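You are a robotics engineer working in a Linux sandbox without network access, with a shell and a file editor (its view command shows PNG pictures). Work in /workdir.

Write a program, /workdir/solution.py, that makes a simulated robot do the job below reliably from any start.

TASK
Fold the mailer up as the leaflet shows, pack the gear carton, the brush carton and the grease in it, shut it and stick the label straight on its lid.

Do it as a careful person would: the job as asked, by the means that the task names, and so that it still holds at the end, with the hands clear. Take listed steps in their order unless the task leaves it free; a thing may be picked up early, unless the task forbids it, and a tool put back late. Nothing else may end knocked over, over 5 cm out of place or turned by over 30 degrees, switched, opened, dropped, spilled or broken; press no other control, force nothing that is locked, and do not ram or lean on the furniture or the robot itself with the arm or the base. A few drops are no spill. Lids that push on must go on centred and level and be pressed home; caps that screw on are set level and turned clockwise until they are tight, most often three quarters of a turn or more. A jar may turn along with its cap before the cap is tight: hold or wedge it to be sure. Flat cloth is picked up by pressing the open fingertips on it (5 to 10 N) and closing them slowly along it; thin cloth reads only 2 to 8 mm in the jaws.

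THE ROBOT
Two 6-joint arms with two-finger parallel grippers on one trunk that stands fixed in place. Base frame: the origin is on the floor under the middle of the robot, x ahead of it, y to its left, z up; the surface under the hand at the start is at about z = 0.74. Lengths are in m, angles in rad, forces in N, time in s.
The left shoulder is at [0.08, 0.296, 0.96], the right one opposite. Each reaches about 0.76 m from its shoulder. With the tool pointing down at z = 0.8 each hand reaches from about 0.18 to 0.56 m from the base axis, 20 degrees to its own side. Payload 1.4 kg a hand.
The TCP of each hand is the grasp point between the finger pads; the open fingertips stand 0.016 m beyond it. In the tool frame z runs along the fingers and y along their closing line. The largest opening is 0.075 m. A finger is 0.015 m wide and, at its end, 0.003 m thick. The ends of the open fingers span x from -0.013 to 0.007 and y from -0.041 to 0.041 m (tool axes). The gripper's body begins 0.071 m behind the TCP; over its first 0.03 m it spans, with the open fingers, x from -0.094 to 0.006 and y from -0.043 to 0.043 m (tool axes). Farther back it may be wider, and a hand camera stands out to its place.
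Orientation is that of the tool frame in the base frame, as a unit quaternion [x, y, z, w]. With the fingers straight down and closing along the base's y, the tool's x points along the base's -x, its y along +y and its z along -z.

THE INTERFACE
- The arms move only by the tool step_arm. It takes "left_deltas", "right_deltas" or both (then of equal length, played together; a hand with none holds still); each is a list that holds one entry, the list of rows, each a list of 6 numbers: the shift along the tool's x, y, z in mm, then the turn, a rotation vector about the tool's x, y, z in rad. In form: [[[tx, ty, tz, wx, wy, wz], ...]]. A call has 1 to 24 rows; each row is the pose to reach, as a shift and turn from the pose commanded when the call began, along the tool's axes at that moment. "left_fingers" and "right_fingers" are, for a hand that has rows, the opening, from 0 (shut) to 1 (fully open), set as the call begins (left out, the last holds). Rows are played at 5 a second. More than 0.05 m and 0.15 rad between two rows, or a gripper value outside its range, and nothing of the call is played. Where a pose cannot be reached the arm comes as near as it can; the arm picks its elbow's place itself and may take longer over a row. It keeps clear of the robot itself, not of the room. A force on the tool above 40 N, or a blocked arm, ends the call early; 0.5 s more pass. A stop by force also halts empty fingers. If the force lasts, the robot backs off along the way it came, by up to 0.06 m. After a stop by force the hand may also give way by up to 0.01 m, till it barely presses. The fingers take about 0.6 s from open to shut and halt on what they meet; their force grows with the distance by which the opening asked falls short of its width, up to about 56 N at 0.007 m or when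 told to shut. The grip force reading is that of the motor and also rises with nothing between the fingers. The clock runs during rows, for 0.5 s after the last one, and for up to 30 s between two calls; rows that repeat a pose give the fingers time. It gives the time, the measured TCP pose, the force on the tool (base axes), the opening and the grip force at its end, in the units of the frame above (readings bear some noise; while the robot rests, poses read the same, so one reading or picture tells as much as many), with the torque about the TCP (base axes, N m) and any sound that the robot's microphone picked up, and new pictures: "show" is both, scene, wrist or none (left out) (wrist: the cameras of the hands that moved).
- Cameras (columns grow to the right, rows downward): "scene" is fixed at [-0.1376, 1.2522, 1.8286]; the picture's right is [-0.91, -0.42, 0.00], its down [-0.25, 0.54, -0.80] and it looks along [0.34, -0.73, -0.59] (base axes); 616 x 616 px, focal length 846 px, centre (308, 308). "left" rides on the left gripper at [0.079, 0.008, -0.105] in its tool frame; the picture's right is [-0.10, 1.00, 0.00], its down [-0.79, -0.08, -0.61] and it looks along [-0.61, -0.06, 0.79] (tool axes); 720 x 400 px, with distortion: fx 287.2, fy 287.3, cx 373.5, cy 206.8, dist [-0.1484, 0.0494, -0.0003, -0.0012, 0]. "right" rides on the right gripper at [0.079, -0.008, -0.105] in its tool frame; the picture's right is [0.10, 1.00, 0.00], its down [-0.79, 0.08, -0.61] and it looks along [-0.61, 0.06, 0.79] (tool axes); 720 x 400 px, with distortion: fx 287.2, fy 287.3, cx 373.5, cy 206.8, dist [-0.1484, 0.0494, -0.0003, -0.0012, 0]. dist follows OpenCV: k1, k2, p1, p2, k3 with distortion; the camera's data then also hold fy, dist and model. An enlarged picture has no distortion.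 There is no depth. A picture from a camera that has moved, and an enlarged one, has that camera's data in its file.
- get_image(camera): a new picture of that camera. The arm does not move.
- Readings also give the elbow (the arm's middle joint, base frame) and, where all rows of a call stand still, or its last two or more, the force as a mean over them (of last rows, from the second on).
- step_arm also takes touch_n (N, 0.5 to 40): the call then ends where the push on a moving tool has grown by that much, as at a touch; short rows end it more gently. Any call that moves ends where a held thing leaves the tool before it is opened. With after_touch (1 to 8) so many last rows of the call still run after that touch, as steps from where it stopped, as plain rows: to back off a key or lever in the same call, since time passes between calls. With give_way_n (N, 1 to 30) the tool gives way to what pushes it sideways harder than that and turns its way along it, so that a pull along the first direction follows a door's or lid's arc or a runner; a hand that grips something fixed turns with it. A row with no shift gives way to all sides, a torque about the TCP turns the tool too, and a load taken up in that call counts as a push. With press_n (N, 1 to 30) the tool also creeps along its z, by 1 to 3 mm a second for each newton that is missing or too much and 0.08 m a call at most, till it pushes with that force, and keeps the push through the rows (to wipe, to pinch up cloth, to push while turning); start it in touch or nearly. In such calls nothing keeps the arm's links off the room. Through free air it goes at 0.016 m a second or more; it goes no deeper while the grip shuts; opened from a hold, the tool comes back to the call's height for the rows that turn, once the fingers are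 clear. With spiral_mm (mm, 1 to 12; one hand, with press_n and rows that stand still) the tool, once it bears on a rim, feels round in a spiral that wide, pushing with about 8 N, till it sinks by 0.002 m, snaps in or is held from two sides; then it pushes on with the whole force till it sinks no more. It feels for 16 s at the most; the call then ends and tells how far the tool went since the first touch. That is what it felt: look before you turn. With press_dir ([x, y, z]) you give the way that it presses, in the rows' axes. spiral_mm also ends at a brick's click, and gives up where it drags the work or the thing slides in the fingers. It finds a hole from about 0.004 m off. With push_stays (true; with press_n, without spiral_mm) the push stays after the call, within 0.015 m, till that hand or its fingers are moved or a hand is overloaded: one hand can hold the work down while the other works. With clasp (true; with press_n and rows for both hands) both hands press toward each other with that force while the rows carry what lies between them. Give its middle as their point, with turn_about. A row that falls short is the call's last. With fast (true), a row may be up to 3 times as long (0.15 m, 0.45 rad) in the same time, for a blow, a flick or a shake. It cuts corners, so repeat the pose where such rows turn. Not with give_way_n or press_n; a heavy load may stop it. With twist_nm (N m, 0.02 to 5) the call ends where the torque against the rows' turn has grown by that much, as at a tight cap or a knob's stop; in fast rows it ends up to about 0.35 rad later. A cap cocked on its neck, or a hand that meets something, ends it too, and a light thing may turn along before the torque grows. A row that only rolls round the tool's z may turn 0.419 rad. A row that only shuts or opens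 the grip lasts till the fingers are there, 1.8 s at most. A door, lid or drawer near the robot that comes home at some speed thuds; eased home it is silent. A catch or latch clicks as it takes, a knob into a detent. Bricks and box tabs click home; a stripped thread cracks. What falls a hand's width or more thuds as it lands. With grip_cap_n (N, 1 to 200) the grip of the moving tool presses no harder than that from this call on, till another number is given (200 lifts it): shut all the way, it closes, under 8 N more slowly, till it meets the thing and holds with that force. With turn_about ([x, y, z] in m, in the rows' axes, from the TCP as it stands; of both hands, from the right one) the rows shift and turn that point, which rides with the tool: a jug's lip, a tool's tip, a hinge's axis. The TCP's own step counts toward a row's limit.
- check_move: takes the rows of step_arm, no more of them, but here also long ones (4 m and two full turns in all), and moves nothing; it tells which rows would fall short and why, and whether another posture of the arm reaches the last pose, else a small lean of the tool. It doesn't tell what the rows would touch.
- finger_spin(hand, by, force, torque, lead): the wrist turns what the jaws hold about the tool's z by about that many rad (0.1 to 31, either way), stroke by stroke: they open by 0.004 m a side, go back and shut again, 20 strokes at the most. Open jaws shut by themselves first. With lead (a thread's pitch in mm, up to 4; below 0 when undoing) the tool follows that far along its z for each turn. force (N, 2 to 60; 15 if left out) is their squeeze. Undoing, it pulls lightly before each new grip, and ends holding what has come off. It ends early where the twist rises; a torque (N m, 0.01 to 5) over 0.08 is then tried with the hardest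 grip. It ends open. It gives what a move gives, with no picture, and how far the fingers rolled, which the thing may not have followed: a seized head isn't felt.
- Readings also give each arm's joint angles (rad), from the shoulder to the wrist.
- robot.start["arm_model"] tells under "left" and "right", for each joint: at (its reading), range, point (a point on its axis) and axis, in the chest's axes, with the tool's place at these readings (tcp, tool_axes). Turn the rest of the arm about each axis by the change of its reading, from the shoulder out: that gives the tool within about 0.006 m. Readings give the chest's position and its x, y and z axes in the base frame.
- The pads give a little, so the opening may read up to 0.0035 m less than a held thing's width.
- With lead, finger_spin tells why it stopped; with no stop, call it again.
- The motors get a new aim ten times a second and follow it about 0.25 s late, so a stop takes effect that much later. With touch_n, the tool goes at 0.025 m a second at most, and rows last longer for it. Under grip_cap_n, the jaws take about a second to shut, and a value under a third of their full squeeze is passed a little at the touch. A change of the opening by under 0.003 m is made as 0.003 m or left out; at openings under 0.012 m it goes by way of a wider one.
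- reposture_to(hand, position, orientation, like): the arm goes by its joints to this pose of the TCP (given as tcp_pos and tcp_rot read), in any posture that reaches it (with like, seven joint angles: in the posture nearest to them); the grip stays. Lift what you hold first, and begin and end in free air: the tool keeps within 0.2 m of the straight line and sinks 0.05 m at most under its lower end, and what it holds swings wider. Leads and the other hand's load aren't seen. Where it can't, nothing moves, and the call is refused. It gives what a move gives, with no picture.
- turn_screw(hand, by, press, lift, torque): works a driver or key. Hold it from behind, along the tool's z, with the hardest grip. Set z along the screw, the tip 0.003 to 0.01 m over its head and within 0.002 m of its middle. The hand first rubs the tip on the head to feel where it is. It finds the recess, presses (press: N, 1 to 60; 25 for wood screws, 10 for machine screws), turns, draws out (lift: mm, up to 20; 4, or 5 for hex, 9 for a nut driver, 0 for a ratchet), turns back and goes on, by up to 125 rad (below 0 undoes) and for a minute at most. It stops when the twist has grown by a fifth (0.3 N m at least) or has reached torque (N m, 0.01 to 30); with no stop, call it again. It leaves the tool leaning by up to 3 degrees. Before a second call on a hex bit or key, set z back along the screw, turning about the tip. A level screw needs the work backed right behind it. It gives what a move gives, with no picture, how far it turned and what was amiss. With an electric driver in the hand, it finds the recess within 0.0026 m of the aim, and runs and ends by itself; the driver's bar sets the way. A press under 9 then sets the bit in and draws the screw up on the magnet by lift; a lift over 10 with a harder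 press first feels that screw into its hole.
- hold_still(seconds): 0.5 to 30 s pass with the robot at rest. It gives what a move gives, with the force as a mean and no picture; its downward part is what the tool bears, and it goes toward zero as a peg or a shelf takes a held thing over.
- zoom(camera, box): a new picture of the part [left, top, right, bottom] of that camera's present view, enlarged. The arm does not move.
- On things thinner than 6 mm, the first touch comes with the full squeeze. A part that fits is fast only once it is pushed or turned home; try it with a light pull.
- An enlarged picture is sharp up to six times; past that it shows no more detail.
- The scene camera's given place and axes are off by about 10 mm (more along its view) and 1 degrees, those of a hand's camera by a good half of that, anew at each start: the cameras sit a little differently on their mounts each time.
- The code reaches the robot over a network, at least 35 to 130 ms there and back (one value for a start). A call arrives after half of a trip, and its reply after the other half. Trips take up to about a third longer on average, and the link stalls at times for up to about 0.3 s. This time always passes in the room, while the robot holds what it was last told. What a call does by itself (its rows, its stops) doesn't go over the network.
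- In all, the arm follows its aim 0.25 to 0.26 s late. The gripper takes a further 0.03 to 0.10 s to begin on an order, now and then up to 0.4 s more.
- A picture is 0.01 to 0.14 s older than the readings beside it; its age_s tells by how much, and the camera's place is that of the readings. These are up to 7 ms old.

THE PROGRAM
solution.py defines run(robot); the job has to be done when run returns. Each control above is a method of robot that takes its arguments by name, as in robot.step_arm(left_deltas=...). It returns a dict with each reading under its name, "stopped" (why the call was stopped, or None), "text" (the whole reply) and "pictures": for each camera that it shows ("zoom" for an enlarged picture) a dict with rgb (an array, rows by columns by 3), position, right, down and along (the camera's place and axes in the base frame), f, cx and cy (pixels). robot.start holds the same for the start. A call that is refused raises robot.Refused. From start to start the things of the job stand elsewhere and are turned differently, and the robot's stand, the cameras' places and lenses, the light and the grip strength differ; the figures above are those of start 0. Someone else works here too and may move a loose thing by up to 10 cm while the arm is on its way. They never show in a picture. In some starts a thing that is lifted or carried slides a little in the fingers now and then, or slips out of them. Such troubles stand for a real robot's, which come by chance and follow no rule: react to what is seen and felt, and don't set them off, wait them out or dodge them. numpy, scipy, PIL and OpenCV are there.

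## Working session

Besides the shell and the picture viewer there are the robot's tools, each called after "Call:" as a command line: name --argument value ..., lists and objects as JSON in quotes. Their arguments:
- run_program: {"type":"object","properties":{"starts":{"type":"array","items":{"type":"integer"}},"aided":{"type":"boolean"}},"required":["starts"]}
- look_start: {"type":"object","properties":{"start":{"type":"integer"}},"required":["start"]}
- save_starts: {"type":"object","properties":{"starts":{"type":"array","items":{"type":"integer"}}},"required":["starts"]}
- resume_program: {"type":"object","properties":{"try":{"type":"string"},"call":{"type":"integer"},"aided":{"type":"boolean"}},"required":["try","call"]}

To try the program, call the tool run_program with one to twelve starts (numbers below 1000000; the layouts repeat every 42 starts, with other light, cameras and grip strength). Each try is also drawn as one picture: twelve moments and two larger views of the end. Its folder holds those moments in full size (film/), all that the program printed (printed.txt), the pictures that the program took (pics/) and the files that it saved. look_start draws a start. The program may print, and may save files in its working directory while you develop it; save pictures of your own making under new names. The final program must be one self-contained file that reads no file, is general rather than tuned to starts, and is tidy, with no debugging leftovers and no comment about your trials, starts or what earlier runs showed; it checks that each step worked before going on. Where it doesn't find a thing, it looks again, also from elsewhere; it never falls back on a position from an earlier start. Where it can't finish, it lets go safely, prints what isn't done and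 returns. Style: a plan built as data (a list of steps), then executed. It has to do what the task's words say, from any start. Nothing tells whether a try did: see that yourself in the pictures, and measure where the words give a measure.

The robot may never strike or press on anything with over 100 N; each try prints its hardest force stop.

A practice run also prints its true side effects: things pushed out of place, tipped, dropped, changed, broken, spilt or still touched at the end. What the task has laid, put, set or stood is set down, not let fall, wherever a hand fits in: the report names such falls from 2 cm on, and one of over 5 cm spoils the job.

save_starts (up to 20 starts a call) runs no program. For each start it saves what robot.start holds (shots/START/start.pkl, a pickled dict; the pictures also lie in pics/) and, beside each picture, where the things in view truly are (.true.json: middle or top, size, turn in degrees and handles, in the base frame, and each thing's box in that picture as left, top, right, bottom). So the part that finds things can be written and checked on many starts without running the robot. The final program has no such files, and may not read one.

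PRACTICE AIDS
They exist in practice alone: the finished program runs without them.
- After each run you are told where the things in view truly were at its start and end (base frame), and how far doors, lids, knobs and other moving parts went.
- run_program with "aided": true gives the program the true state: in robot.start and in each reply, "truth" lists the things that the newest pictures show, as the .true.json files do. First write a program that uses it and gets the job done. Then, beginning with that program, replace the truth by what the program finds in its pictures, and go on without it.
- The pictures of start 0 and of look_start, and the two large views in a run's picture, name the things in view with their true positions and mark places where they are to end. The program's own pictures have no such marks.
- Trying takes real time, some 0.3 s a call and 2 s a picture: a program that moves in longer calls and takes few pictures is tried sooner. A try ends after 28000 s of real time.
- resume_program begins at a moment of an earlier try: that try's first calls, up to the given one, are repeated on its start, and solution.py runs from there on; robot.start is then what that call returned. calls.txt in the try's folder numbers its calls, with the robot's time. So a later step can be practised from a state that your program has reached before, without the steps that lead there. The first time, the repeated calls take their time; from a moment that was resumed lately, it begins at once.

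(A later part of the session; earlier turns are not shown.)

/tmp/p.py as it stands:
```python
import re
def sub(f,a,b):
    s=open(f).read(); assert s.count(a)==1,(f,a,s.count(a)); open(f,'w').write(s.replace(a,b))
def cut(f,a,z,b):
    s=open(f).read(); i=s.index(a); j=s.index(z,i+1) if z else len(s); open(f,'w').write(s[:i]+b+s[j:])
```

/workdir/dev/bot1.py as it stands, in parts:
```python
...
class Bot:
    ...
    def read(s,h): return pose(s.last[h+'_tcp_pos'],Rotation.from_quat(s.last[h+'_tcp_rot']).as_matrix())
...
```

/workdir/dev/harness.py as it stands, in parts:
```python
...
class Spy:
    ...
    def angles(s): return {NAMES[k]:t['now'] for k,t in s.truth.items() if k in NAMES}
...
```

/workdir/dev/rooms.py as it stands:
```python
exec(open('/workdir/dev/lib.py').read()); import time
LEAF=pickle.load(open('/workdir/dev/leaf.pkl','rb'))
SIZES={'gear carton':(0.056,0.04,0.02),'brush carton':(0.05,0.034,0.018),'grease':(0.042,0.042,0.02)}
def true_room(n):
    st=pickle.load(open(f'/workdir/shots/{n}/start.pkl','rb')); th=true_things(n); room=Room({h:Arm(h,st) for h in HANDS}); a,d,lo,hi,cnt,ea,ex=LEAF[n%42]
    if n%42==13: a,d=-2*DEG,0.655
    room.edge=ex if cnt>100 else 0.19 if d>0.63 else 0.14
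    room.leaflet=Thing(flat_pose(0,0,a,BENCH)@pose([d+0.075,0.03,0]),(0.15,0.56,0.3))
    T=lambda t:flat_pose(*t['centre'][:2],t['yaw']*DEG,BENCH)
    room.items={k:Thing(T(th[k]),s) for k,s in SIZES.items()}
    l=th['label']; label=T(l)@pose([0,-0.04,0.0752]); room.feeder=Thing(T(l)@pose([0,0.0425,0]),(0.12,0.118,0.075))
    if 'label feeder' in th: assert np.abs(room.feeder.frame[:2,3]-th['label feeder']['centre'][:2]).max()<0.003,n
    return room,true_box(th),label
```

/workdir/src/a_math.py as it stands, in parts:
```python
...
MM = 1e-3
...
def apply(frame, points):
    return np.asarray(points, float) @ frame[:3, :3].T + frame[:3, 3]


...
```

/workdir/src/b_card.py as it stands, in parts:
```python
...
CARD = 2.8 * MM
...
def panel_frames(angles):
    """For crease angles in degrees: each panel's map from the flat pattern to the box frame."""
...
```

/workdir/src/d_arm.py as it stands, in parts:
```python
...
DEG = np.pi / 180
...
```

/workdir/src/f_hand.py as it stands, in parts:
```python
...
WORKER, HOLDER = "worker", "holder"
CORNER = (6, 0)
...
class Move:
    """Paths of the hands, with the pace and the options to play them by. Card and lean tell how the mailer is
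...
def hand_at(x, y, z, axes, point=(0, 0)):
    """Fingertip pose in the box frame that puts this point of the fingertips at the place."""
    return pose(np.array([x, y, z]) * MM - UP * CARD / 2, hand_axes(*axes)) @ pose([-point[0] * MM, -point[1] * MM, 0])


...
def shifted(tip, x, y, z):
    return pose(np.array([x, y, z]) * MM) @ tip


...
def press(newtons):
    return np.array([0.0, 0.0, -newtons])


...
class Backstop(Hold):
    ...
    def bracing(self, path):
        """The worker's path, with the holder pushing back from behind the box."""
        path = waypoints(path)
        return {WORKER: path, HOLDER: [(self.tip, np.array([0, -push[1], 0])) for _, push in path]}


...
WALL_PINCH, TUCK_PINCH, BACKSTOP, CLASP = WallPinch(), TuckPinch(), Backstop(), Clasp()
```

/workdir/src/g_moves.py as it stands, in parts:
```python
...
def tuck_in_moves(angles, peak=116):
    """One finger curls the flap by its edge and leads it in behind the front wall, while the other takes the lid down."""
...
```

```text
truly, parts that move: mailer right outer wall turns from 90 (shut) to 0 (open) degrees: -0 at the start, -0.1 to 90.4 on the way, 89.6 at the end; mailer right wall top turns from 90 (shut) to 0 (open) degrees: 0 at the start, -0.4 to 99.4 on the way, 81.8 at the end; mailer right front ear turns from 90 (shut) to 0 (open) degrees: -0 at the start, -11.9 to 163.5 on the way, 89.5 at the end; mailer right inner wall turns from 90 (shut) to 0 (open) degrees: 0 at the start, 0 to 99.2 on the way, 97.4 at the end; mailer right back ear turns from 90 (shut) to 0 (open) degrees: 0 at the start, -30.3 to 154.8 on the way, 89.5 at the end; mailer front wall turns from 90 (shut) to 0 (open) degrees: 0 at the start, -0.5 to 140.6 on the way, 90.1 at the end; mailer back wall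 turns from 90 (shut) to 0 (open) degrees: -0 at the start, -0.1 to 149.3 on the way, 90.6 at the end; mailer right lid wing turns from 90 (shut) to 0 (open) degrees: 0 at the start, 0 to 154.8 on the way, 89.2 at the end
Setback at 'lift the front wall': the right hand has no proper grip
Setback at 'lift the back wall': the left hand has no proper grip
Setback at 'tuck the flap in': the mailer can't be made out
Setback at 'tuck the flap in': the mailer can't be made out
Setback at 'tuck the flap in': the mailer can't be made out
Setback at 'tuck the flap in': the mailer can't be made out

start 9: the program ran to its end; ended at 1097 s after 518 calls; force stops 2, the hardest at 47 N; side effects: none; picture: runs/070_start9/film.png
truly, at the start (base frame, m): mailer middle [0.49, 0.01, 0.741], turned 11.0 degrees; gear carton middle [0.45, 0.402, 0.75], turned -156.0 degrees; mailer inside top [0.49, 0.013, 0.743], turned 11.0 degrees; brush carton middle [0.66, 0.168, 0.749], turned 99.0 degrees; grease middle [0.64, 0.275, 0.75], turned -152.0 degrees; label middle [0.589, -0.29, 0.815], turned -121.0 degrees; mailer left inner wall middle [0.307, -0.027, 0.741], turned to -0.0 degrees (shut 90.0, open 0.0); mailer left lid wing middle [0.356, 0.157, 0.741], turned to 0.0 degrees (shut 90.0, open 0.0); mailer left wall top middle [0.338, -0.02, 0.741], turned to -0.0 degrees (shut 90.0, open 0.0); mailer left outer wall middle [0.37, -0.014, 0.741], turned to -0.0 degrees (shut 90.0, open 0.0); mailer tuck flap middle [0.442, 0.254, 0.741], turned to -0.0 degrees (shut 90.0, open 0.0); mailer left front ear middle [0.394, -0.095, 0.741], turned to -0.0 degrees (shut 90.0, open 0.0); mailer lid middle [0.458, 0.176, 0.741], turned to -0.0 degrees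 (shut 90.0, open 0.0); mailer left back ear middle [0.361, 0.07, 0.741], turned to 0.0 degrees (shut 90.0, open 0.0); mailer back wall middle [0.474, 0.094, 0.741], turned to -0.0 degrees (shut 90.0, open 0.0); mailer front wall middle [0.507, -0.074, 0.741], turned to 0.0 degrees (shut 90.0, open 0.0)
truly, at the end (base frame, m): mailer middle [0.367, -0.086, 0.741], turned -69.0 degrees; gear carton middle [0.45, 0.402, 0.75], turned -156.0 degrees; mailer inside top [0.371, -0.084, 0.743], turned -69.0 degrees; brush carton middle [0.548, 0.355, 0.749], turned 23.0 degrees; grease middle [0.571, 0.481, 0.75], turned -148.0 degrees; label middle [0.589, -0.29, 0.815], turned -121.0 degrees; mailer right inner wall middle [0.413, -0.209, 0.789], turned to 39.1 degrees (shut 90.0, open 0.0); mailer right wall top middle [0.419, -0.225, 0.763], turned to 69.4 degrees (shut 90.0, open 0.0); mailer right front ear middle [0.369, -0.18, 0.769], turned to 92.6 degrees (shut 90.0, open 0.0); mailer right outer wall middle [0.41, -0.199, 0.75], turned to 17.8 degrees (shut 90.0, open 0.0); mailer right lid wing middle [0.457, -0.163, 0.855], turned to 0.3 degrees (shut 90.0, open 0.0); mailer front wall middle [0.314, -0.106, 0.77], turned to 90.1 degrees (shut 90.0, open 0.0); mailer right back ear middle [0.429, -0.16, 0.769], turned to 88.3 degrees (shut 90.0, open 0.0)
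truly, parts that move: mailer left inner wall turns from 90 (shut) to 0 (open) degrees: -0 at the start, -0 to 99 on the way, 98 at the end; mailer left lid wing turns from 90 (shut) to 0 (open) degrees: 0 at the start, 0 to 5.4 on the way, 1.1 at the end; mailer left wall top turns from 90 (shut) to 0 (open) degrees: -0 at the start, -0.1 to 98.1 on the way, 81.2 at the end; mailer left outer wall turns from 90 (shut) to 0 (open) degrees: -0 at the start, -0 to 90.5 on the way, 89.6 at the end; mailer tuck flap turns from 90 (shut) to 0 (open) degrees: -0 at the start, -0 to -0 on the way, 0 at the end; mailer left front ear turns from 90 (shut) to 0 (open) degrees: -0 at the start, -16.4 to 162.6 on the way, 89.5 at the end; mailer lid turns from 90 (shut) to 0 (open) degrees: -0 at the start, -0 to 14.4 on the way, 0.4 at the end; mailer left back ear turns from 90 (shut) to 0 (open) degrees: 0 at the start, -30.6 to 160.5 on the way, 89.5 at the end
Setback at 'roll and lock the right wall': stopped in row 3 (right hand): the force on the tool passed its limit at 47 N
Setback at 'roll and lock the right wall': the right hand has no proper grip
Setback at 'roll and lock the right wall': stopped in row 9 (right hand): the force on the tool passed its limit at 40 N
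Setback at 'roll and lock the right wall': the card doesn't stay as it should
Stopped because the card doesn't stay as it should. Not done: roll and lock the right wall, pack the three items, turn i

start 10: the program ran to its end; ended at 1464 s after 706 calls; force stops 1, the hardest at 40 N; side effects: sp box is still touched; sp box lid is still touched; sp box flap is still touched; picture: runs/070_start10/film.png
truly, at the start (base frame, m): mailer middle [0.421, 0.023, 0.741], turned -83.0 degrees; gear carton middle [0.543, 0.34, 0.75], turned 31.0 degrees; mailer inside top [0.425, 0.023, 0.743], turned -83.0 degrees; brush carton middle [0.395, 0.428, 0.749], turned 164.0 degrees; grease middle [0.582, 0.444, 0.75], turned -130.0 degrees; label middle [0.605, -0.299, 0.815], turned -108.0 degrees; mailer front wall middle [0.337, 0.012, 0.741], turned to 0.0 degrees (shut 90.0, open 0.0); mailer right front ear middle [0.352, -0.102, 0.741], turned to -0.0 degrees (shut 90.0, open 0.0); mailer left front ear middle [0.323, 0.126, 0.741], turned to -0.0 degrees (shut 90.0, open 0.0); mailer right outer wall middle [0.437, -0.099, 0.741], turned to -0.0 degrees (shut 90.0, open 0.0); mailer right wall top middle [0.441, -0.131, 0.741], turned to 0.0 degrees (shut 90.0, open 0.0); mailer right inner wall middle [0.445, -0.162, 0.741], turned to 0.0 degrees (shut 90.0, open 0.0); mailer left outer wall middle [0.406, 0.144, 0.741], turned to -0.0 degrees (shut 90.0, open 0.0); mailer left wall top middle [0.401, 0.176, 0.741], turned to 0.0 degrees (shut 90.0, open 0.0); mailer back wall middle [0.506, 0.034, 0.741], turned to -0.0 degrees (shut 90.0, open 0.0); mailer right back ear middle [0.519, -0.081, 0.741], turned to 0.0 degrees (shut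 90.0, open 0.0)
truly, at the end (base frame, m): mailer middle [0.245, 0.007, 0.835], turned 4.0 degrees; gear carton middle [0.312, -0.004, 0.829], turned 94.0 degrees; brush carton middle [0.276, -0.004, 0.838], turned 94.0 degrees; grease middle [0.308, 0.045, 0.829], turned -8.0 degrees; label middle [0.605, -0.299, 0.815], turned -108.0 degrees; mailer lid middle [0.271, 0.047, 0.941], turned to 16.1 degrees (shut 90.0, open 0.0); mailer tuck flap middle [0.284, 0.008, 0.983], turned to 92.4 degrees (shut 90.0, open 0.0); mailer left lid wing middle [0.191, 0.022, 0.957], turned to 88.1 degrees (shut 90.0, open 0.0); mailer right lid wing middle [0.351, 0.032, 0.915], turned to 86.7 degrees (shut 90.0, open 0.0); mailer back wall middle [0.249, 0.063, 0.863], turned to 91.3 degrees (shut 90.0, open 0.0); mailer left wall top middle [0.173, 0.002, 0.914], turned to 81.1 degrees (shut 90.0, open 0.0); mailer front wall middle [0.256, -0.049, 0.862], turned to 90.2 degrees (shut 90.0, open 0.0); mailer right wall top middle [0.347, 0.014, 0.868], turned to 81.8 degrees (shut 90.0, open 0.0); mailer left inner wall middle [0.17, 0.002, 0.886], turned to 98.1 degrees (shut 90.0, open 0.0); mailer left outer wall middle [0.163, 0.001, 0.887], turned to 89.6 degrees (shut 90.0, open 0.0); mailer right inner wall middle [0.337, 0.013, 0.842], turned to 97.7 degrees (shut 90.0, open 0.0)
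truly, parts that move: mailer front wall turns from 90 (shut) to 0 (open) degrees: 0 at the start, -0.1 to 140.9 on the way, 90.2 at the end; mailer right front ear turns from 90 (shut) to 0 (open) degrees: -0 at the start, -12.6 to 161.5 on the way, 89.5 at the end; mailer left front ear turns from 90 (shut) to 0 (open) degrees: -0 at the start, -12.6 to 159.3 on the way, 89.5 at the end; mailer right outer wall turns from 90 (shut) to 0 (open) degrees: -0 at the start, -0.2 to 90.4 on the way, 89.6 at the end; mailer right wall top turns from 90 (shut) to 0 (open) degrees: 0 at the start, -0.3 to 98.9 on the way, 81.8 at the end; mailer right inner wall turns from 90 (shut) to 0 (open) degrees: 0 at the start, 0 to 106.2 on the way, 97.7 at the end; mailer left outer wall turns from 90 (shut) to 0 (open) degrees: -0 at the start, -0 to 90.4 on the way, 89.6 at the end; mailer left wall top turns from 90 (shut) to 0 (open) degrees: 0 at the start, -0.4 to 98.2 on the way, 81.1 at the end
Setback at 'lift the front wall': the left hand has no proper grip
Setback at 'roll and lock the right wall': stopped in row 2 (right hand): the force on the tool passed its limit at 40 N
Setback at 'tuck the flap in': the mailer can't be made out
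Setback at 'tuck the flap in': the mailer can't be made out
Setback at 'tuck the flap in': the mailer can't be made out
Setback at 'tuck the flap in': the mailer can't be made out

start 11: the program ran to its end; ended at 1552 s after 711 calls; force stops 1, the hardest at 40 N; side effects: sp box lid is still touched; sp box flap is still touched; picture: runs/070_start11/film.png
truly, at the start (base frame, m): mailer middle [0.446, -0.029, 0.741], turned -79.0 degrees; gear carton middle [0.444, 0.329, 0.75], turned -75.0 degrees; mailer inside top [0.45, -0.028, 0.743], turned -79.0 degrees; brush carton middle [0.647, 0.338, 0.749], turned -124.0 degrees; grease middle [0.45, 0.251, 0.75], turned 42.0 degrees; label middle [0.611, -0.24, 0.815], turned -113.0 degrees; mailer right front ear middle [0.385, -0.157, 0.741], turned to -0.0 degrees (shut 90.0, open 0.0); mailer front wall middle [0.363, -0.044, 0.741], turned to 0.0 degrees (shut 90.0, open 0.0); mailer right outer wall middle [0.469, -0.149, 0.741], turned to -0.0 degrees (shut 90.0, open 0.0); mailer right wall top middle [0.475, -0.181, 0.741], turned to 0.0 degrees (shut 90.0, open 0.0); mailer left front ear middle [0.343, 0.069, 0.741], turned to -0.0 degrees (shut 90.0, open 0.0); mailer right inner wall middle [0.481, -0.212, 0.741], turned to 0.0 degrees (shut 90.0, open 0.0); mailer left outer wall middle [0.424, 0.092, 0.741], turned to -0.0 degrees (shut 90.0, open 0.0); mailer right back ear middle [0.55, -0.126, 0.741], turned to 0.0 degrees (shut 90.0, open 0.0); mailer back wall middle [0.531, -0.013, 0.741], turned to -0.0 degrees (shut 90.0, open 0.0); mailer left wall top middle [0.418, 0.123, 0.741], turned to 0.0 degrees (shut 90.0, open 0.0)
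truly, at the end (base frame, m): mailer middle [0.439, 0.057, 0.927], turned -118.0 degrees; brush carton middle [0.416, 0.052, 0.905], turned 124.0 degrees; grease middle [0.414, 0.084, 0.932], turned 40.0 degrees; label middle [0.611, -0.24, 0.815], turned -113.0 degrees; mailer lid middle [0.38, -0.036, 0.993], turned to -2.9 degrees (shut 90.0, open 0.0); mailer tuck flap middle [0.324, -0.039, 1.01], turned to 94.2 degrees (shut 90.0, open 0.0); mailer left lid wing middle [0.386, 0.018, 1.059], turned to 88.3 degrees (shut 90.0, open 0.0); mailer right lid wing middle [0.347, -0.057, 0.917], turned to 88.9 degrees (shut 90.0, open 0.0); mailer back wall middle [0.446, 0.0, 0.955], turned to 89.8 degrees (shut 90.0, open 0.0); mailer left wall top middle [0.413, 0.074, 1.03], turned to 83.3 degrees (shut 90.0, open 0.0); mailer right wall top middle [0.37, -0.007, 0.875], turned to 80.9 degrees (shut 90.0, open 0.0); mailer left outer wall middle [0.438, 0.087, 1.021], turned to 89.6 degrees (shut 90.0, open 0.0); mailer front wall middle [0.386, 0.091, 0.925], turned to 90.2 degrees (shut 90.0, open 0.0); mailer right inner wall middle [0.394, 0.006, 0.866], turned to 98.3 degrees (shut 90.0, open 0.0); mailer right outer wall middle [0.393, 0.003, 0.86], turned to 89.6 degrees (shut 90.0, open 0.0); label feeder middle [0.651, -0.256, 0.777], turned -113.0 degrees
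truly, parts that move: mailer right front ear turns from 90 (shut) to 0 (open) degrees: -0 at the start, -16.7 to 161.3 on the way, 89.5 at the end; mailer front wall turns from 90 (shut) to 0 (open) degrees: 0 at the start, -0.2 to 142.4 on the way, 90.2 at the end; mailer right outer wall turns from 90 (shut) to 0 (open) degrees: -0 at the start, -0.5 to 90.5 on the way, 89.6 at the end; mailer right wall top turns from 90 (shut) to 0 (open) degrees: 0 at the start, -0.2 to 99.1 on the way, 80.9 at the end; mailer left front ear turns from 90 (shut) to 0 (open) degrees: -0 at the start, -16.7 to 161 on the way, 89.5 at the end; mailer right inner wall turns from 90 (shut) to 0 (open) degrees: 0 at the start, 0 to 109.5 on the way, 98.3 at the end; mailer left outer wall turns from 90 (shut) to 0 (open) degrees: -0 at the start, -0 to 90.5 on the way, 89.6 at the end; mailer right back ear turns from 90 (shut) to 0 (open) degrees: 0 at the start, -29.9 to 165.2 on the way, 89.5 at the end
Setback at 'lift the front wall': the right hand fell short of its path
Setback at 'roll and lock the right wall': stopped in row 2 (right hand): the force on the tool passed its limit at 40 N
Setback at 'tuck the flap in': the mailer can't be made out
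Setback at 'tuck the flap in': the mailer can't be made out
Setback at 'tuck the flap in': the mailer can't be made out
Setback at 'tuck the flap in': the mailer can't be made out
```

```bash
cd /workdir; cat /tmp/ps.txt | head -4; tail -qn1 runs/070_start*/log.txt; for s in 10 0; do sed -n '/## tuck/,/let go/p' runs/070_start$s/log.txt | cut -c1-170 | head -42; done
```

```text
USER       PID %CPU %MEM    VSZ   RSS TTY      STAT START   TIME COMMAND
## end call 772 t 1682 pics 203 cpu 276 real 3048
## end call 446 t 989 pics 118 cpu 110 real 1813
## end call 706 t 1462 pics 198 cpu 235 real 2758
## end call 711 t 1549 pics 209 cpu 263 real 2817
## end call 698 t 1583 pics 197 cpu 330 real 3232
## end call 444 t 1080 pics 131 cpu 285 real 2155
## end call 384 t 834 pics 96 cpu 92 real 1530
## end call 495 t 995 pics 119 cpu 114 real 1899
## end call 713 t 1608 pics 207 cpu 311 real 3048
## end call 134 t 372 pics 45 cpu 181 real 919
## end call 813 t 1709 pics 225 cpu 298 real 3138
## end call 518 t 1097 pics 127 cpu 140 real 2117
## tuck the flap in | call 630 t 1271 pics 154 cpu 127 real 2295
  take L-1 Backstop 630
   measure [632, 633] [358 -55 0] moved[-0.6 -0.3 -0.0] 0.2s sc 181 ag 0.84 err[-0.5 0.0 -0.2] 
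     . 634 R [3 88 27] m[-3 4 3] F[-0 0 1] w42.6 back=91 box[0.5 0.1 0.2]
     . 635 R [2 87 28] m[-2 -3 2] F[-0 -0 1] w42.3  box[0.5 -0.9 0.2]
  do curl_tuck_moves  L-1 Backstop try 0 635
     . 637 L [12 -91 133] m[2 4 3] F[-1 1 1] w0.0  box[0.5 -1.2 -0.1]
     . 638 L [10 -79 97] m[4 8 4] F[1 3 -1] w0.0 tuck=64 lid=43 box[1.0 -2.1 -0.3]
     . 638 R [3 85 29] m[-3 -1 1] F[-1 -2 0] w42.3  box[1.0 -2.1 -0.3]
     . 639 L [10 -48 72] m[4 2 4] F[0 3 -1] w0.0 tuck=112 lid=40 box[0.8 -2.1 -0.4]
     . 639 R [4 84 30] m[-4 0 0] F[-1 -3 -0] w42.3  box[0.8 -2.1 -0.4]
     . 641 L [13 -94 160] m[1 1 3] F[-0 1 0] w0.0 tuck=61 box[0.9 -2.0 -0.4]
     . 641 R [2 86 29] m[-2 -2 1] F[-0 -1 1] w42.3  box[0.9 -2.0 -0.4]
   measure [643, 644, 645] [357 -55 -0] moved[0.1 -1.3 -0.5] 0.3s sc 174 ag 0.79 err[-0.8 0.7 0.3] tuck=62(61)
  do tuck_in_moves  L-1 Backstop try 0 645
     . 647 L [5 -45 127] m[-1 2 0] F[0 1 -0] w74.5 lid=42 box[0.7 -1.1 -0.3]
     . 648 L [2 -22 102] m[3 -1 3] F[0 2 -0] w74.5 tuck=78 lid=40 box[0.5 -2.8 -0.4]
     . 648 R [2 84 30] m[-2 2 -0] F[-1 -2 -0] w42.3  box[0.5 -2.8 -0.4]
     . 649 L [1 -7 88] m[5 3 3] F[3 5 -3] w74.5 tuck=101 box[0.5 -2.7 -0.6]
     . 649 R [2 84 30] m[-3 2 0] F[-1 -3 -0] w42.3  box[0.5 -2.7 -0.6]
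     . 650 L [5 1 101] m[0 -11 -7] F[0 1 -1] w61.9 lid=26 tuck=86 box[1.8 -4.7 0.1]
     . 650 R [2 82 30] m[-3 4 -0] F[-1 -2 -1] w42.3  box[1.8 -4.7 0.1]
     . 651 L [7 0 100] m[-1 -19 -14] F[1 -0 -2] w53.5 tuck=89 box[2.5 -6.1 -0.4]
     . 651 R [3 80 30] m[-3 6 0] F[-1 -2 -1] w42.3  box[2.5 -6.1 -0.4]
     . 652 L [8 3 101] m[-2 -26 -23] F[3 -1 -6] w50.7 tuck=92 box[4.5 -3.7 1.6] tilt 1
     . 652 R [1 84 32] m[-2 2 -2] F[-1 -1 -1] w42.3  box[4.5 -3.7 1.6] tilt 1
     . 653 L [-2 -53 120] m[8 5 13] F[-0 -0 2] w50.1 lid=17 box[-7.2 -72.9 2.2] tilt 2
     . 653 R [2 82 28] m[-2 4 2] F[-0 0 0] w42.6  box[-7.2 -72.9 2.2] tilt 2
   measure [655, 656, 657] [357 -55 -0] moved[0.0 0.0 -0.0] 7.9s UNSOUND err[20.9 51.0 71.9] lid=70(28) tuck=102(93)
   measure [660, 661, 662] [357 -55 -0] moved[0.0 0.0 -0.0] 7.4s UNSOUND err[42.9 113.5 53.2] lid=70(28) tuck=102(94)
   measure [665, 666, 667] [357 -55 -0] moved[0.0 0.0 -0.0] 7.9s UNSOUND err[174.1 69.0 -1.4] lid=70(21) tuck=102(94)
!!!! Setback at 'tuck the flap in': the mailer can't be made out
  let go 668
## tuck the flap in | call 685 t 1419 pics 159 cpu 123 real 2386
  take L-1 Backstop 685
   measure [687, 688] [358 22 7] moved[-0.4 0.3 0.1] 0.4s sc 237 ag 0.86 err[0.3 0.1 -0.3] 
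     . 689 R [-0 91 31] m[0 1 -1] F[0 -0 -0] w42.5 back=91 box[-0.7 -0.1 -0.2]
     . 690 R [0 88 30] m[-0 -4 0] F[0 -1 1] w42.5  box[-0.6 -1.0 -0.4]
  do curl_tuck_moves  L-1 Backstop try 0 690
     . 692 L [13 -87 137] m[1 4 2] F[0 1 -0] w0.0  box[-0.3 -1.0 -0.5]
     . 693 L [11 -76 100] m[3 6 2] F[1 3 -2] w0.0 tuck=66 lid=40 box[-0.6 -2.1 -0.6]
     . 693 R [0 85 32] m[-0 -1 -2] F[-0 -2 -0] w42.2  box[-0.6 -2.1 -0.6]
     . 694 L [12 -48 74] m[2 1 2] F[0 3 -1] w0.0 tuck=112 lid=37 box[-0.6 -2.1 -0.6]
     . 694 R [0 85 32] m[-0 -1 -2] F[-0 -3 -0] w42.0  box[-0.6 -2.1 -0.6]
     . 696 L [13 -96 160] m[1 3 2] F[-0 0 0] w0.0 tuck=61 box[-0.5 -2.2 -0.8]
     . 696 R [1 86 32] m[-1 -2 -2] F[0 -1 0] w42.5  box[-0.5 -2.2 -0.8]
   measure [698, 699, 700] [356 22 7] moved[0.5 -2.0 -0.7] 1.1s sc 144 ag 0.70 err[1.0 0.2 0.1] tuck=62(61)
  do tuck_in_moves  L-1 Backstop try 0 700
     . 702 L [6 -42 132] m[-1 3 1] F[-1 0 1] w73.9 lid=40 box[-1.1 -0.4 0.0]
     . 703 L [3 -20 106] m[2 -1 1] F[1 2 -1] w74.1 tuck=78 lid=38 box[-0.7 -2.1 -0.4]
     . 703 R [-1 86 32] m[-0 0 -2] F[-0 -2 -0] w42.2  box[-0.7 -2.1 -0.4]
     . 704 L [2 -5 92] m[3 2 -1] F[3 4 -4] w73.9 tuck=102 box[-0.7 -2.1 -0.4]
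     . 704 R [-1 85 32] m[-0 1 -2] F[-0 -3 -1] w42.2  box[-0.7 -2.1 -0.4]
     . 705 L [4 -5 95] m[2 -5 -1] F[-0 1 -0] w62.3 tuck=105 lid=37 box[-0.5 -0.5 0.5]
     . 705 R [-2 87 32] m[1 -0 -2] F[0 -3 -0] w42.2  box[-0.5 -0.5 0.5]
   !! 706 stopped in row 3 (left hand): the held thing left the tool; the commanded pose is now the 
     . 708 L [9 -1 102] m[-3 -18 -15] F[2 1 -4] w52.4 tuck=115 lid=29 box[2.1 -4.1 1.7]
     . 708 R [-1 83 32] m[0 4 -2] F[-1 -1 -1] w42.2  box[2.1 -4.1 1.7]
     . 709 L [9 2 102] m[-3 -26 -24] F[5 1 -8] w47.3 tuck=121 lid=28 box[2.9 -5.6 1.6]
     . 709 R [-1 82 31] m[-0 5 -1] F[-1 -0 -1] w42.2  box[2.9 -5.6 1.6]
   !! 710 stopped in row 13 (left hand): the held thing left the tool; the commanded pose is now the
     . 712 L [2 -50 130] m[4 3 3] F[1 1 -1] w46.9 tuck=119 lid=15 box[0.0 -67.0 2.7] tilt 3
     . 712 R [-1 86 28] m[-1 1 2] F[1 -0 1] w42.5  box[0.0 -67.0 2.7] tilt 3
   measure [714, 715, 716] [356 22 7] moved[0.0 0.0 -0.0] 10.8s UNSOUND err[82.0 52.1 -65.7] lid=70(4) tuck=102(120)
   measure [719, 720, 721] [356 22 7] moved[0.0 0.0 -0.0] 14.9s UNSOUND err[100.5 9.0 -85.6] lid=70(-18) tuck=102(172)
   measure [724, 725, 726] [356 22 7] moved[0.0 0.0 -0.0] 15.8s UNSOUND err[149.4 -3.7 -98.7] lid=70(-5) tuck=102(172)
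!!!! Setback at 'tuck the flap in': the mailer can't be made out
  let go 727
```

```bash
cd /workdir; sed -n '/^def tuck_in_moves/,/^def press_lid/p' old/src_v2/g_moves.py; for s in 1 5 2; do echo S$s; grep -A14 "do tuck_in" runs/069_start$s/log.txt | grep -v " R \[" | cut -c1-130 | head -10; done; for s in 2 6 8 11; do echo S$s;  grep -A14 "do tuck_in" runs/070_start$s/log.txt | grep -v "w4[12].[0-9]  box" | cut -c1-130 | head -8; done
```

```text
def tuck_in_moves(angles, peak=116):
    """One finger curls the flap and leads it in behind the front wall, while the other takes the lid down."""
    def leading(y, z, width):
        return hand_at(-4, y, z, (85, 48, -20), (CORNER[0], width / 2))

    def curling(lid, tuck, force=0.0):
        face = panel_frames({**angles, "lid": lid, "tuck": tuck})["tuck"]
        _, y, z = apply(face, [0, 0.265, -CARD / 2]) / MM
        return leading(y, z + 1.4, 56), force * (face[:3, 2] - face[:3, 1] * max(0.0, np.cos(tuck * DEG)))

    lid, now = angles["lid"], angles["tuck"]
    first = curling(lid - 5, now)[0]
    curl = [curling(*stage) for stage in np.linspace((lid, now, 0.3), (50, 80, 1.0), 3)]
    curl += [curling(*stage) for stage in np.linspace((51, 92, 1.6), (53, peak, 2.7), 3)]
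    moves = [Move({WORKER: [shifted(first, 0, -10, 20), first]}, 0.012, {WORKER: 0.056}),
             Move(BACKSTOP.bracing(curl[:3]), 0.005), Move(BACKSTOP.bracing(curl[3:]), 0.005, card={"lid": 53, "tuck": peak})]
    for y, z, width, forth, down in ((-42, 73, 52, 2.4, 1.5), (-44, 66, 46, 1.6, 2.5)):
        last = leading(y + 0.6 * (peak - 116), z, width)
        moves.append(Move(BACKSTOP.bracing((last, np.array([0, forth, -down]))), 0.003, {WORKER: width * MM}))
    return moves + [Move(BACKSTOP.bracing([shifted(last, 0, -12, 3), shifted(last, 0, -20, 15), shifted(last, 0, -24, 55)]),
                         0.006, card={"lid": 70, "tuck": 102})]


def press_lid_moves(angles):
S1
  do tuck_in_moves  L-1 Backstop try 0 458
     . 460 L [5 -25 157] m[1 2 3] F[0 0 0] w56.1  box[0.0 0.0 0.0]
     . 461 L [5 -36 116] m[0 0 1] F[0 1 -1] w56.1 tuck=68 lid=56 box[0.1 -0.1 0.1]
     . 462 L [5 -23 96] m[1 6 2] F[1 4 -2] w56.3 tuck=104 lid=61 box[0.1 -0.1 0.1]
     . 463 L [5 -27 82] m[1 8 4] F[1 4 -2] w52.5 lid=68 box[0.1 -0.1 0.1]
     . 464 L [6 -29 77] m[0 5 1] F[1 3 -4] w44.5 tuck=109 lid=71 box[0.1 -0.1 0.1]
     . 465 L [6 -50 130] m[1 2 3] F[0 0 1] w46.8 tuck=103 box[0.1 -0.1 0.1]
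   measure [467, 468, 469] [374 -56 -1] moved[0.0 0.0 0.0] lid=69 tuck=103
## press the lid home | call 469 t 1010 pics 111 cpu 85 real 1323
S5
  do tuck_in_moves  L-1 Backstop try 0 565
     . 567 L [6 -26 157] m[0 2 2] F[-0 -0 1] w55.8  box[0.0 0.0 0.0]
     . 568 L [6 -37 117] m[-0 0 -1] F[1 1 -1] w55.8 tuck=66 lid=56 box[0.2 0.0 -0.0]
     . 569 L [6 -25 96] m[-0 8 2] F[2 5 -3] w55.9 tuck=99 lid=62 box[0.2 0.0 -0.0]
     . 570 L [9 -27 86] m[-3 8 1] F[0 4 -3] w52.2 tuck=103 box[0.2 0.0 -0.0]
     . 571 L [9 -27 79] m[-3 3 -1] F[-0 2 -3] w45.1 tuck=112 lid=68 box[-0.1 0.1 -0.5]
     . 572 L [6 -49 132] m[-0 1 1] F[-0 -0 1] w44.4 tuck=104 lid=65 box[-0.8 -0.2 -0.1]
   measure [574, 575, 576] [359 9 6] moved[-0.8 0.1 -0.1] lid=65 tuck=104
## press the lid home | call 576 t 1208 pics 127 cpu 84 real 1530
S2
  do tuck_in_moves  L-1 Backstop try 0 567
     . 569 L [3 -24 154] m[2 0 5] F[-0 0 1] w55.7  box[0.0 0.0 -0.0]
     . 570 L [5 -36 116] m[1 0 1] F[0 1 -1] w55.7 tuck=66 lid=56 lt=81 box[-0.3 -0.1 -0.5]
     . 571 L [7 -25 95] m[-1 9 3] F[1 5 -2] w56.0 tuck=96 lid=65 box[-0.3 -0.1 -0.5]
     . 572 L [7 -31 82] m[-1 12 5] F[1 5 -3] w52.5 tuck=91 lid=72 box[-0.3 0.2 -0.5]
     . 573 L [7 -35 71] m[-1 12 7] F[-1 3 -2] w47.0 tuck=86 lid=77 box[-0.2 0.9 -0.5]
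     . 574 L [6 -50 129] m[0 2 4] F[-1 -0 1] w46.4 tuck=62 lid=46 box[0.1 1.6 0.0]
   measure [576, 577, 578] [382 -60 2] moved[-0.0 1.5 -0.2] lid=44 tuck=62
  do tuck_in_moves  L-1 Backstop try 1 578
     . 580 L [5 -34 147] m[1 4 2] F[1 1 -1] w56.6 lid=44 box[0.0 0.0 -0.0]
S2
  do tuck_in_moves  L-1 Backstop try 0 630
     . 632 L [6 -44 129] m[-1 3 -2] F[2 1 -2] w73.9 lid=42 box[-1.8 1.1 0.0]
     . 633 L [2 -20 103] m[3 -1 2] F[1 2 -2] w73.9 tuck=78 lid=40 box[-0.9 -0.0 0.0]
     . 634 L [1 -4 91] m[4 1 0] F[3 5 -4] w73.9 tuck=103 box[-0.9 -0.0 0.0]
   !! 635 stopped in row 4 (left hand): the held thing left the tool; the commanded pose is now the 
     . 637 L [2 -5 94] m[3 -5 -0] F[1 2 -1] w62.1 tuck=105 lid=37 box[-0.9 -0.0 0.0]
   !! 638 stopped in row 4 (left hand): the held thing left the tool; the commanded pose is now the 
     . 640 L [5 -1 98] m[1 -18 -12] F[2 0 -3] w51.8 tuck=117 lid=31 box[0.8 -2.2 1.0]
S6
  do tuck_in_moves  L-1 Backstop try 0 647
     . 649 L [5 -44 124] m[-0 1 0] F[0 0 0] w73.6 lid=44 box[0.1 -0.1 -0.5]
     . 650 L [1 -19 102] m[4 -2 2] F[1 1 -1] w73.8 tuck=81 lid=40 box[0.0 -1.1 -0.5]
     . 651 L [1 -5 90] m[4 1 0] F[3 4 -3] w73.8 tuck=103 box[-0.0 -1.5 -0.4]
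   !! 652 stopped in row 4 (left hand): the held thing left the tool; the commanded pose is now the 
     . 654 L [2 -6 94] m[3 -4 -0] F[1 2 -1] w61.9 tuck=107 lid=37 box[0.6 -1.8 -0.0]
     . 655 L [4 -2 97] m[2 -17 -11] F[2 0 -3] w53.1 tuck=116 lid=33 box[1.2 -2.6 0.0]
   !! 656 stopped in row 3 (left hand): the held thing left the tool; the commanded pose is now the 
S8
  do tuck_in_moves  L-1 Backstop try 0 748
     . 750 L [7 -41 132] m[-2 4 1] F[-1 0 1] w73.8 lid=39 box[0.3 -0.0 -0.2]
     . 751 L [2 -18 106] m[2 -2 2] F[0 1 -0] w74.1 tuck=80 box[0.4 -0.3 -0.3]
     . 752 L [2 -4 92] m[3 0 -1] F[2 4 -3] w74.1 tuck=103 box[0.4 -0.7 -0.3]
   !! 753 stopped in row 4 (left hand): the held thing left the tool; the commanded pose is now the 
     . 755 L [4 -3 96] m[2 -7 -2] F[-0 1 -0] w60.3 tuck=108 lid=35 box[0.8 -0.0 0.3]
   !! 756 stopped in row 5 (left hand): the held thing left the tool; the commanded pose is now the 
     . 758 L [8 2 104] m[-2 -21 -18] F[2 -0 -3] w53.1 lid=25 tuck=90 box[1.9 -5.2 1.8]
S11
  do tuck_in_moves  L-1 Backstop try 0 645
     . 647 L [6 -48 126] m[-1 4 0] F[0 0 0] w74.4 lid=43 box[0.4 -0.7 0.0]
     . 648 L [1 -24 101] m[4 1 3] F[1 2 -1] w74.5 tuck=79 lid=40 box[0.2 -3.4 -0.6]
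     . 649 L [-0 -6 90] m[5 3 2] F[3 4 -3] w74.5 tuck=103 box[0.1 -3.8 -0.6]
   !! 650 stopped in row 4 (left hand): the held thing left the tool; the commanded pose is now the 
     . 652 L [1 -5 94] m[4 -5 0] F[1 2 -1] w60.8 tuck=108 lid=36 box[0.8 -3.8 -0.1]
     . 653 L [4 -1 97] m[2 -18 -11] F[1 0 -2] w51.9 tuck=117 lid=32 box[1.8 -4.8 -0.1]
   !! 654 stopped in row 2 (left hand): the held thing left the tool; the commanded pose is now the 
```

```bash
cd /workdir; for s in $(seq 0 41); do echo "$s $(grep -c '!!!!' /tmp/dry/$s/log.txt) $(grep '^##' /tmp/dry/$s/log.txt | tail -2 | cut -c1-45 | tr '\n' ' ') $(grep '!!!!' /tmp/dry/$s/log.txt | head -1 | cut -c16-110)"; done 2>&1 | awk '$2>0 || !/stick/' ; ps aux | grep -c dry.py
```

```text
15 5 ## lift the front wall | call 2 t 7 pics 0 cp ## end call 13 t 20 pics 6 cpu 131 real 195   'lift the front wall': the hands find no place at which to fold the mailer
26 6 ## pack the three items | call 355 t 663 pics ## end call 399 t 744 pics 83 cpu 52 real 72   'lift the front wall': the brush carton can't be gripped where it lies
32 6 ## raise the front wall | call 99 t 212 pics  ## end call 130 t 267 pics 33 cpu 194 real 36   'lift the front wall': the brush carton can't be gripped where it lies
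1
```

```bash
cd /workdir; cat > /tmp/e.py <<'E'
exec(open('/tmp/p.py').read())
G='src/g_moves.py'
cut(G,'def tuck_in_moves','def press_lid_moves','''def tuck_in_moves(angles, peak=122):
    """One fingertip curls the flap well in and leads it down behind the front wall, while the other keeps the lid low."""
    def leading(y, z, width):
        return hand_at(-4, y, z, (85, 48, -20), (CORNER[0], width / 2))

    def curling(lid, tuck, force=0.0):
        face = panel_frames({**angles, "lid": lid, "tuck": tuck})["tuck"]
        _, y, z = apply(face, [0, 0.266, -CARD / 2]) / MM
        return leading(y, z + 1.4, 58), force * (face[:3, 2] - face[:3, 1] * max(0.0, np.cos(tuck * DEG)))

    lid, now = angles["lid"], angles["tuck"]
    first = curling(lid - 3, now)[0]
    curl = [curling(*stage) for stage in np.linspace((lid, now, 0.3), (lid + 4, now + 20, 1.0), 3)]
    curl += [curling(*stage) for stage in np.linspace((47, now + 30, 1.8), (47, peak, 4.2), 4)]
    moves = [Move({WORKER: [shifted(first, 0, -10, 20), first]}, 0.012, {WORKER: 0.058}),
             Move(BACKSTOP.bracing(curl[:3]), 0.005), Move(BACKSTOP.bracing(curl[3:]), 0.005, card={"lid": 50, "tuck": peak})]
    for y, z, width, forth, down in ((-36, 76, 53, 4.0, 1.3), (-42, 64, 46, 2.6, 2.5)):
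        last = leading(y + 0.5 * (peak - 122), z, width)
        moves.append(Move(BACKSTOP.bracing((last, np.array([0, forth, -down]))), 0.003, {WORKER: width * MM}))
    return moves + [Move(BACKSTOP.bracing([(shifted(last, 0, -14, 3), press(1.5)), shifted(last, 0, -24, 10), shifted(last, 0, -30, 55)]),
                         0.006, card={"lid": 70, "tuck": 102})]


''')
E
python3 /tmp/e.py; for s in 2 10 11 5; do echo S$s; grep -B9 -m1 "passed its limit" runs/070_start$s/log.txt | cut -c1-150; done
```

```text
S2
     . 369 R [75 -4 27] m[3 -0 3] F[0 -2 -0] w42.2 ri=37 box[0.2 1.4 0.1]
     . 370 R [78 -4 17] m[2 0 3] F[0 -0 -1] w36.2 ri=50 box[0.2 1.4 0.1]
     . 371 R [82 -4 17] m[1 0 5] F[0 -3 3] w26.9 ri=60 box[0.2 1.4 0.1]
   !! 372 stopped in row 3 (right hand): the held thing left the tool; the commanded pose is now the
     . 374 R [86 -8 18] m[1 4 4] F[0 0 -1] w18.6 ri=107 rt=70 box[0.8 0.6 -0.3]
     . 375 R [90 -6 21] m[-0 2 1] F[-0 1 -1] w13.4  box[0.8 0.6 -0.3]
     . 376 R [91 -6 20] m[-1 3 1] F[0 1 -2] w8.6 ri=111 box[0.8 0.6 -0.3]
     . 377 R [91 -7 20] m[-1 3 2] F[-0 0 -12] w8.6  box[0.8 0.6 -0.3]
     . 378 R [91 -7 20] m[-1 3 2] F[-0 0 -12] w8.6  box[0.7 0.4 -0.6]
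   !! 379 stopped in row 2 (right hand): the force on the tool passed its limit at 40 N (the reading
S10
     . 426 R [78 -3 20] m[2 -1 -1] F[0 -0 -2] w35.8 ri=50 box[0.6 0.0 -0.2]
     . 427 R [82 -3 20] m[1 -1 2] F[0 -2 2] w26.0 ri=59 box[0.6 0.0 -0.2]
   !! 428 stopped in row 3 (right hand): the held thing left the tool; the commanded pose is now the
     . 430 R [86 -4 22] m[1 -0 0] F[1 0 -1] w18.5 ri=86 rt=81 box[0.9 -0.1 -0.3]
   !! 431 stopped in row 2 (right hand): the held thing left the tool; the commanded pose is now the
     . 433 R [89 -3 23] m[0 -0 -1] F[0 1 -1] w13.7 ri=106 rt=70 box[1.1 -0.2 -0.4]
     . 434 R [91 -4 23] m[-0 -0 -1] F[-0 1 -3] w9.0 ri=104 rt=77 box[1.1 -0.2 -0.4]
     . 435 R [93 -4 24] m[-2 -0 -2] F[-0 1 -14] w9.0  box[1.1 -0.2 -0.4]
     . 436 R [93 -3 24] m[-2 -0 -2] F[-0 1 -14] w9.0  box[1.1 -0.2 -0.4]
   !! 437 stopped in row 2 (right hand): the force on the tool passed its limit at 40 N (the reading
S11
     . 391 R [76 -6 30] m[2 2 1] F[0 1 -3] w42.5 ri=36 rbe=94 box[-0.2 -0.1 0.1]
     . 392 R [77 -9 16] m[3 5 3] F[1 -0 -2] w35.6 ri=51 box[-0.2 -0.1 0.1]
     . 393 R [81 -9 16] m[2 5 5] F[1 -1 2] w27.1 ri=60 rbe=92 box[0.2 0.1 -0.3]
   !! 394 stopped in row 3 (right hand): the held thing left the tool; the commanded pose is now the
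     . 396 R [89 -8 19] m[-2 4 3] F[0 0 -1] w19.1 ri=109 rt=70 rbe=90 box[1.7 -1.5 -0.6]
     . 397 R [90 -4 21] m[-0 1 1] F[0 -0 1] w14.1  box[1.7 -2.0 -0.9]
     . 398 R [90 -8 18] m[0 5 3] F[0 0 -1] w8.9  box[1.7 -2.0 -0.9]
     . 399 R [89 -9 17] m[2 5 5] F[1 -1 -10] w8.9  box[1.7 -2.0 -0.9]
     . 400 R [89 -9 17] m[2 5 5] F[1 -1 -10] w9.2 rt=72 box[1.7 -2.0 -0.9]
   !! 401 stopped in row 2 (right hand): the force on the tool passed its limit at 40 N (the reading
S5
     . 355 L [-75 -4 30] m[-3 0 1] F[-1 -1 -1] w41.7 li=38 box[-0.9 0.3 -0.4]
     . 356 L [-77 -4 18] m[-4 1 2] F[-1 -1 -0] w35.9 li=51 box[-0.9 0.3 -0.4]
     . 357 L [-82 -6 19] m[-1 2 3] F[-0 -1 2] w26.2 li=61 box[-1.1 -0.3 -0.0] tilt 1
     . 358 L [-83 -6 20] m[-4 2 2] F[-1 -1 1] w20.6 li=80 lt=85 box[-1.1 -0.3 -0.0] tilt 1
   !! 359 stopped in row 2 (left hand): the held thing left the tool; the commanded pose is now the 
     . 361 L [-88 -6 20] m[-2 2 1] F[-0 0 0] w13.3 lfe=90 li=105 lt=70 box[-1.2 -0.3 -0.0]
     . 362 L [-90 -6 20] m[-1 2 1] F[-0 1 -2] w8.7 li=110 box[-1.2 -0.3 -0.0]
     . 363 L [-89 -6 20] m[-2 3 2] F[-0 0 -12] w8.7  box[-1.2 -0.3 -0.0]
     . 364 L [-90 -7 20] m[-1 3 2] F[-0 -0 -11] w8.7  box[-1.2 -0.3 -0.0]
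   !! 365 stopped in row 2 (left hand): the force on the tool passed its limit at 40 N (the readings
```

```bash
cd /workdir; for s in 0 1 2 3 5 6 8 9 10 11; do echo "S$s: $(sed -n '/## roll and lock the left/,/## pack/p' runs/070_start$s/log.txt | awk '/do lock_side/{printf "\n  %s %s try%s: ",$3,$4,$6; on=1} on&&/ \. /{ match($0,/w[0-9.]+/); w=substr($0,RSTART+1,RLENGTH-1)+0; if (w<21) {s=$0; sub(/.*\] w/,"w",s); sub(/ *box.*/,"",s); gsub(/[lr][fb]e=[0-9]+ */,"",s); gsub(/ /,"",s); printf "%s ",s} } /click/{printf "CLICK%d ",gsub(/click/,"")} /passed its/{printf "FORCE "} /!!!!/{printf "SETBACK "} /measure/{on=0}' )"; done | cut -c1-420; grep -m2 "passed its" runs/070_start2/printed.txt; tail -n+379 runs/070_start2/calls.txt | head -3
```

```text
S0: 
  L-1 WallPinch try0: w20.0li=80lt=85 w14.3li=108lt=70 w8.8li=107lt=74 w8.8 w8.8 w11.7li=101lt=79 w11.7 w14.7 CLICK2 w8.8 
  R+1 WallPinch try0: w18.5ri=109rt=70 w14.5 w8.6 w8.6 w8.6 w11.7 w11.7 w14.5 w8.6 w8.6 w8.6 w11.0 w11.0 w14.1 w8.8 w8.8 w8.8 w13.6 w13.6 w13.6 w8.8ri=111 w8.8 w8.8 w10.6ri=109 w10.6 
  R+1 WallPinch try1: w18.9 w14.1 w8.6rt=73 w8.6 w8.6 w11.7rt=70 w11.7 w14.5 w8.6rt=72 w8.6 w8.6 w10.8ri=103rt=76 w10.8 w13.6 w9.0rt=79 w9.0 w9.0 w13.0ri=100 w13.0 w13.0 w8.8 w8.8 w8.8 CLICK2 w9.9rt=80 
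S1: 
  L-1 WallPinch try0: w20.4li=78lt=86 w14.7li=98lt=73 w13.0li=103lt=70 w9.9li=109 w9.9 w12.2li=104lt=76 w12.0li=102 w14.9 w8.8lt=79 w8.8 w8.8 CLICK2 w11.1li=98lt=83 
  R+1 WallPinch try0: w20.6ri=77rt=87 w14.9ri=97rt=74 w9.9ri=109rt=69 w9.0ri=107rt=73 CLICK2 w9.5ri=99rt=81 
S2: 
  L-1 WallPinch try0: w18.9li=89lt=80 w12.2li=106lt=69 w8.6li=110 w8.6 w8.6 CLICK2 w11.8li=99lt=82 
  R+1 WallPinch try0: w18.6ri=107rt=70 w13.4 w8.6ri=111 w8.6 w8.6 FORCE FORCE SETBACK 
  R+1 WallPinch try0: w18.9 w14.1 w8.6ri=110 w8.6 w8.6 w11.5 w11.5 w14.7ri=109 w8.6ri=111 w8.6 w8.6 w10.6 w10.6 w13.8 w9.0 w9.0 w9.0 w12.8ri=104rt=75 w12.8 w12.8 w8.6rt=77 w8.6 w8.6 w9.9ri=101 w9.6 
  R+1 WallPinch try1: w18.9 w14.1 w9.0rt=80 w9.0 w9.0 w12.2ri=99 w11.8 w15.0 CLICK2 w9.0 
S3: 
  L-1 WallPinch try0: w18.5li=85lt=81 w14.9li=98lt=73 w9.6li=109lt=69 SETBACK FORCE SETBACK SETBACK SETBACK SETBACK 
S5: 
  L-1 WallPinch try0: w20.6li=80lt=85 w13.3li=105lt=70 w8.7li=110 w8.7 w8.7 FORCE FORCE SETBACK 
  L-1 WallPinch try0: w19.0 w13.9 w2.6li=103lo=29lt=80 SETBACK w2.6lo=33 
  L-1 WallPinch try0: w19.2 w14.3 w2.4li=103lo=30lt=80 SETBACK w2.6lo=33 
  L-1 WallPinch try0: w18.5 w13.6 w2.4li=103lo=31lt=81 SETBACK SETBACK w2.6lo=33 
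S6: 
  L-1 WallPinch try0: w17.8li=90lt=78 w14.2li=100lt=72 w8.6li=110lt=70 w8.6 w8.6 w11.9 w11.7 w14.8 w8.6 w8.6 w8.6 w11.0 w10.8 w13.9 w8.6 w8.6 w8.6 w12.8li=100lt=80 w12.6 w12.6 w8.8 w8.8 w8.8 CLICK2 w10.1 
  R+1 WallPinch try0: w19.4ri=93rt=75 w14.8ri=100rt=72 w8.8ri=104rt=76 SETBACK FORCE w2.5rt=79ri=100 
  R+1 WallPinch try0: CLICK2 w19.1 
S8: 
  L-1 WallPinch try0: w19.3li=88lt=80 w14.0li=108lt=70 w8.5li=111 w8.5 w8.5 w11.5 w11.5 w14.5 w8.5 w8.5 w8.5 w10.8 w10.8 w13.8 w8.5 w8.5 w8.5 w12.6 w12.6 w12.6 w8.5 w8.5 w8.5 w10.3 w10.1 
  L-1 WallPinch try1: w19.1 w14.0 w8.7li=106lt=74 w8.7 w8.7 w11.7li=102lt=78 w11.7 w14.7 w8.7 w8.7 w8.7 w10.8li=100lt=80 w10.8 w13.8 CLICK2 w8.7 
  R+1 WallPinch try0: w17.7ri=92rt=78 CLICK2 w14.0ri=99rt=80 
S9: 
  L-1 WallPinch try0: w20.1li=81lt=84 CLICK2 w13.9li=99lt=80 
  R+1 WallPinch try0: FORCE FORCE SETBACK 
  R+1 WallPinch try0: w19.6 w14.6 w2.6ri=78ro=0rt=105 SETBACK w2.6ri=39ro=20 FORCE FORCE SETBACK SETBACK SETBACK 
S10: 
  L-1 WallPinch try0: w20.2li=90lt=78 w13.2li=104lt=71 w8.7li=111 w8.7 w8.7 w11.8li=109 w11.5 w14.6 w8.7 w8.7 w8.7 w10.9 w10.9 w14.0 w8.7li=111 w8.7lt=69 w8.7 w12.6li=109 w12.6 w12.6 w8.7 w8.7 w8.7 w10.4 w8.7li=106lt=75 
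  L-1 WallPinch try1: w19.0 w14.0 w8.7 w8.7 w8.7 CLICK2 w11.8li=100lt=81 
  R+1 WallPinch try0: w18.5ri=86rt=81 w13.7ri=106rt=70 w9.0ri=104rt=77 w9.0 w9.0 FORCE FORCE SETBACK 
  R+1 WallPinch try0: w19.0 w14.0 CLICK2 w9.0rt=81 
S11: 
  L-1 WallPinch try0: CLICK2 w18.9li=98lt=81 
  R+1 WallPinch try0: w19.1ri=109rt=70 w14.1 w8.9 w8.9 w9.2rt=72 FORCE FORCE SETBACK 
  R+1 WallPinch try0: w19.0rt=79 w14.0ri=100 w8.8 w8.8 w8.8 CLICK2 w11.9rt=80 
Setback at 'roll and lock the right wall': stopped in row 2 (right hand): the force on the tool passed its limit at 40 N
379 847.6 s step_arm
380 849.1 s step_arm
381 850.1 s step_arm
```

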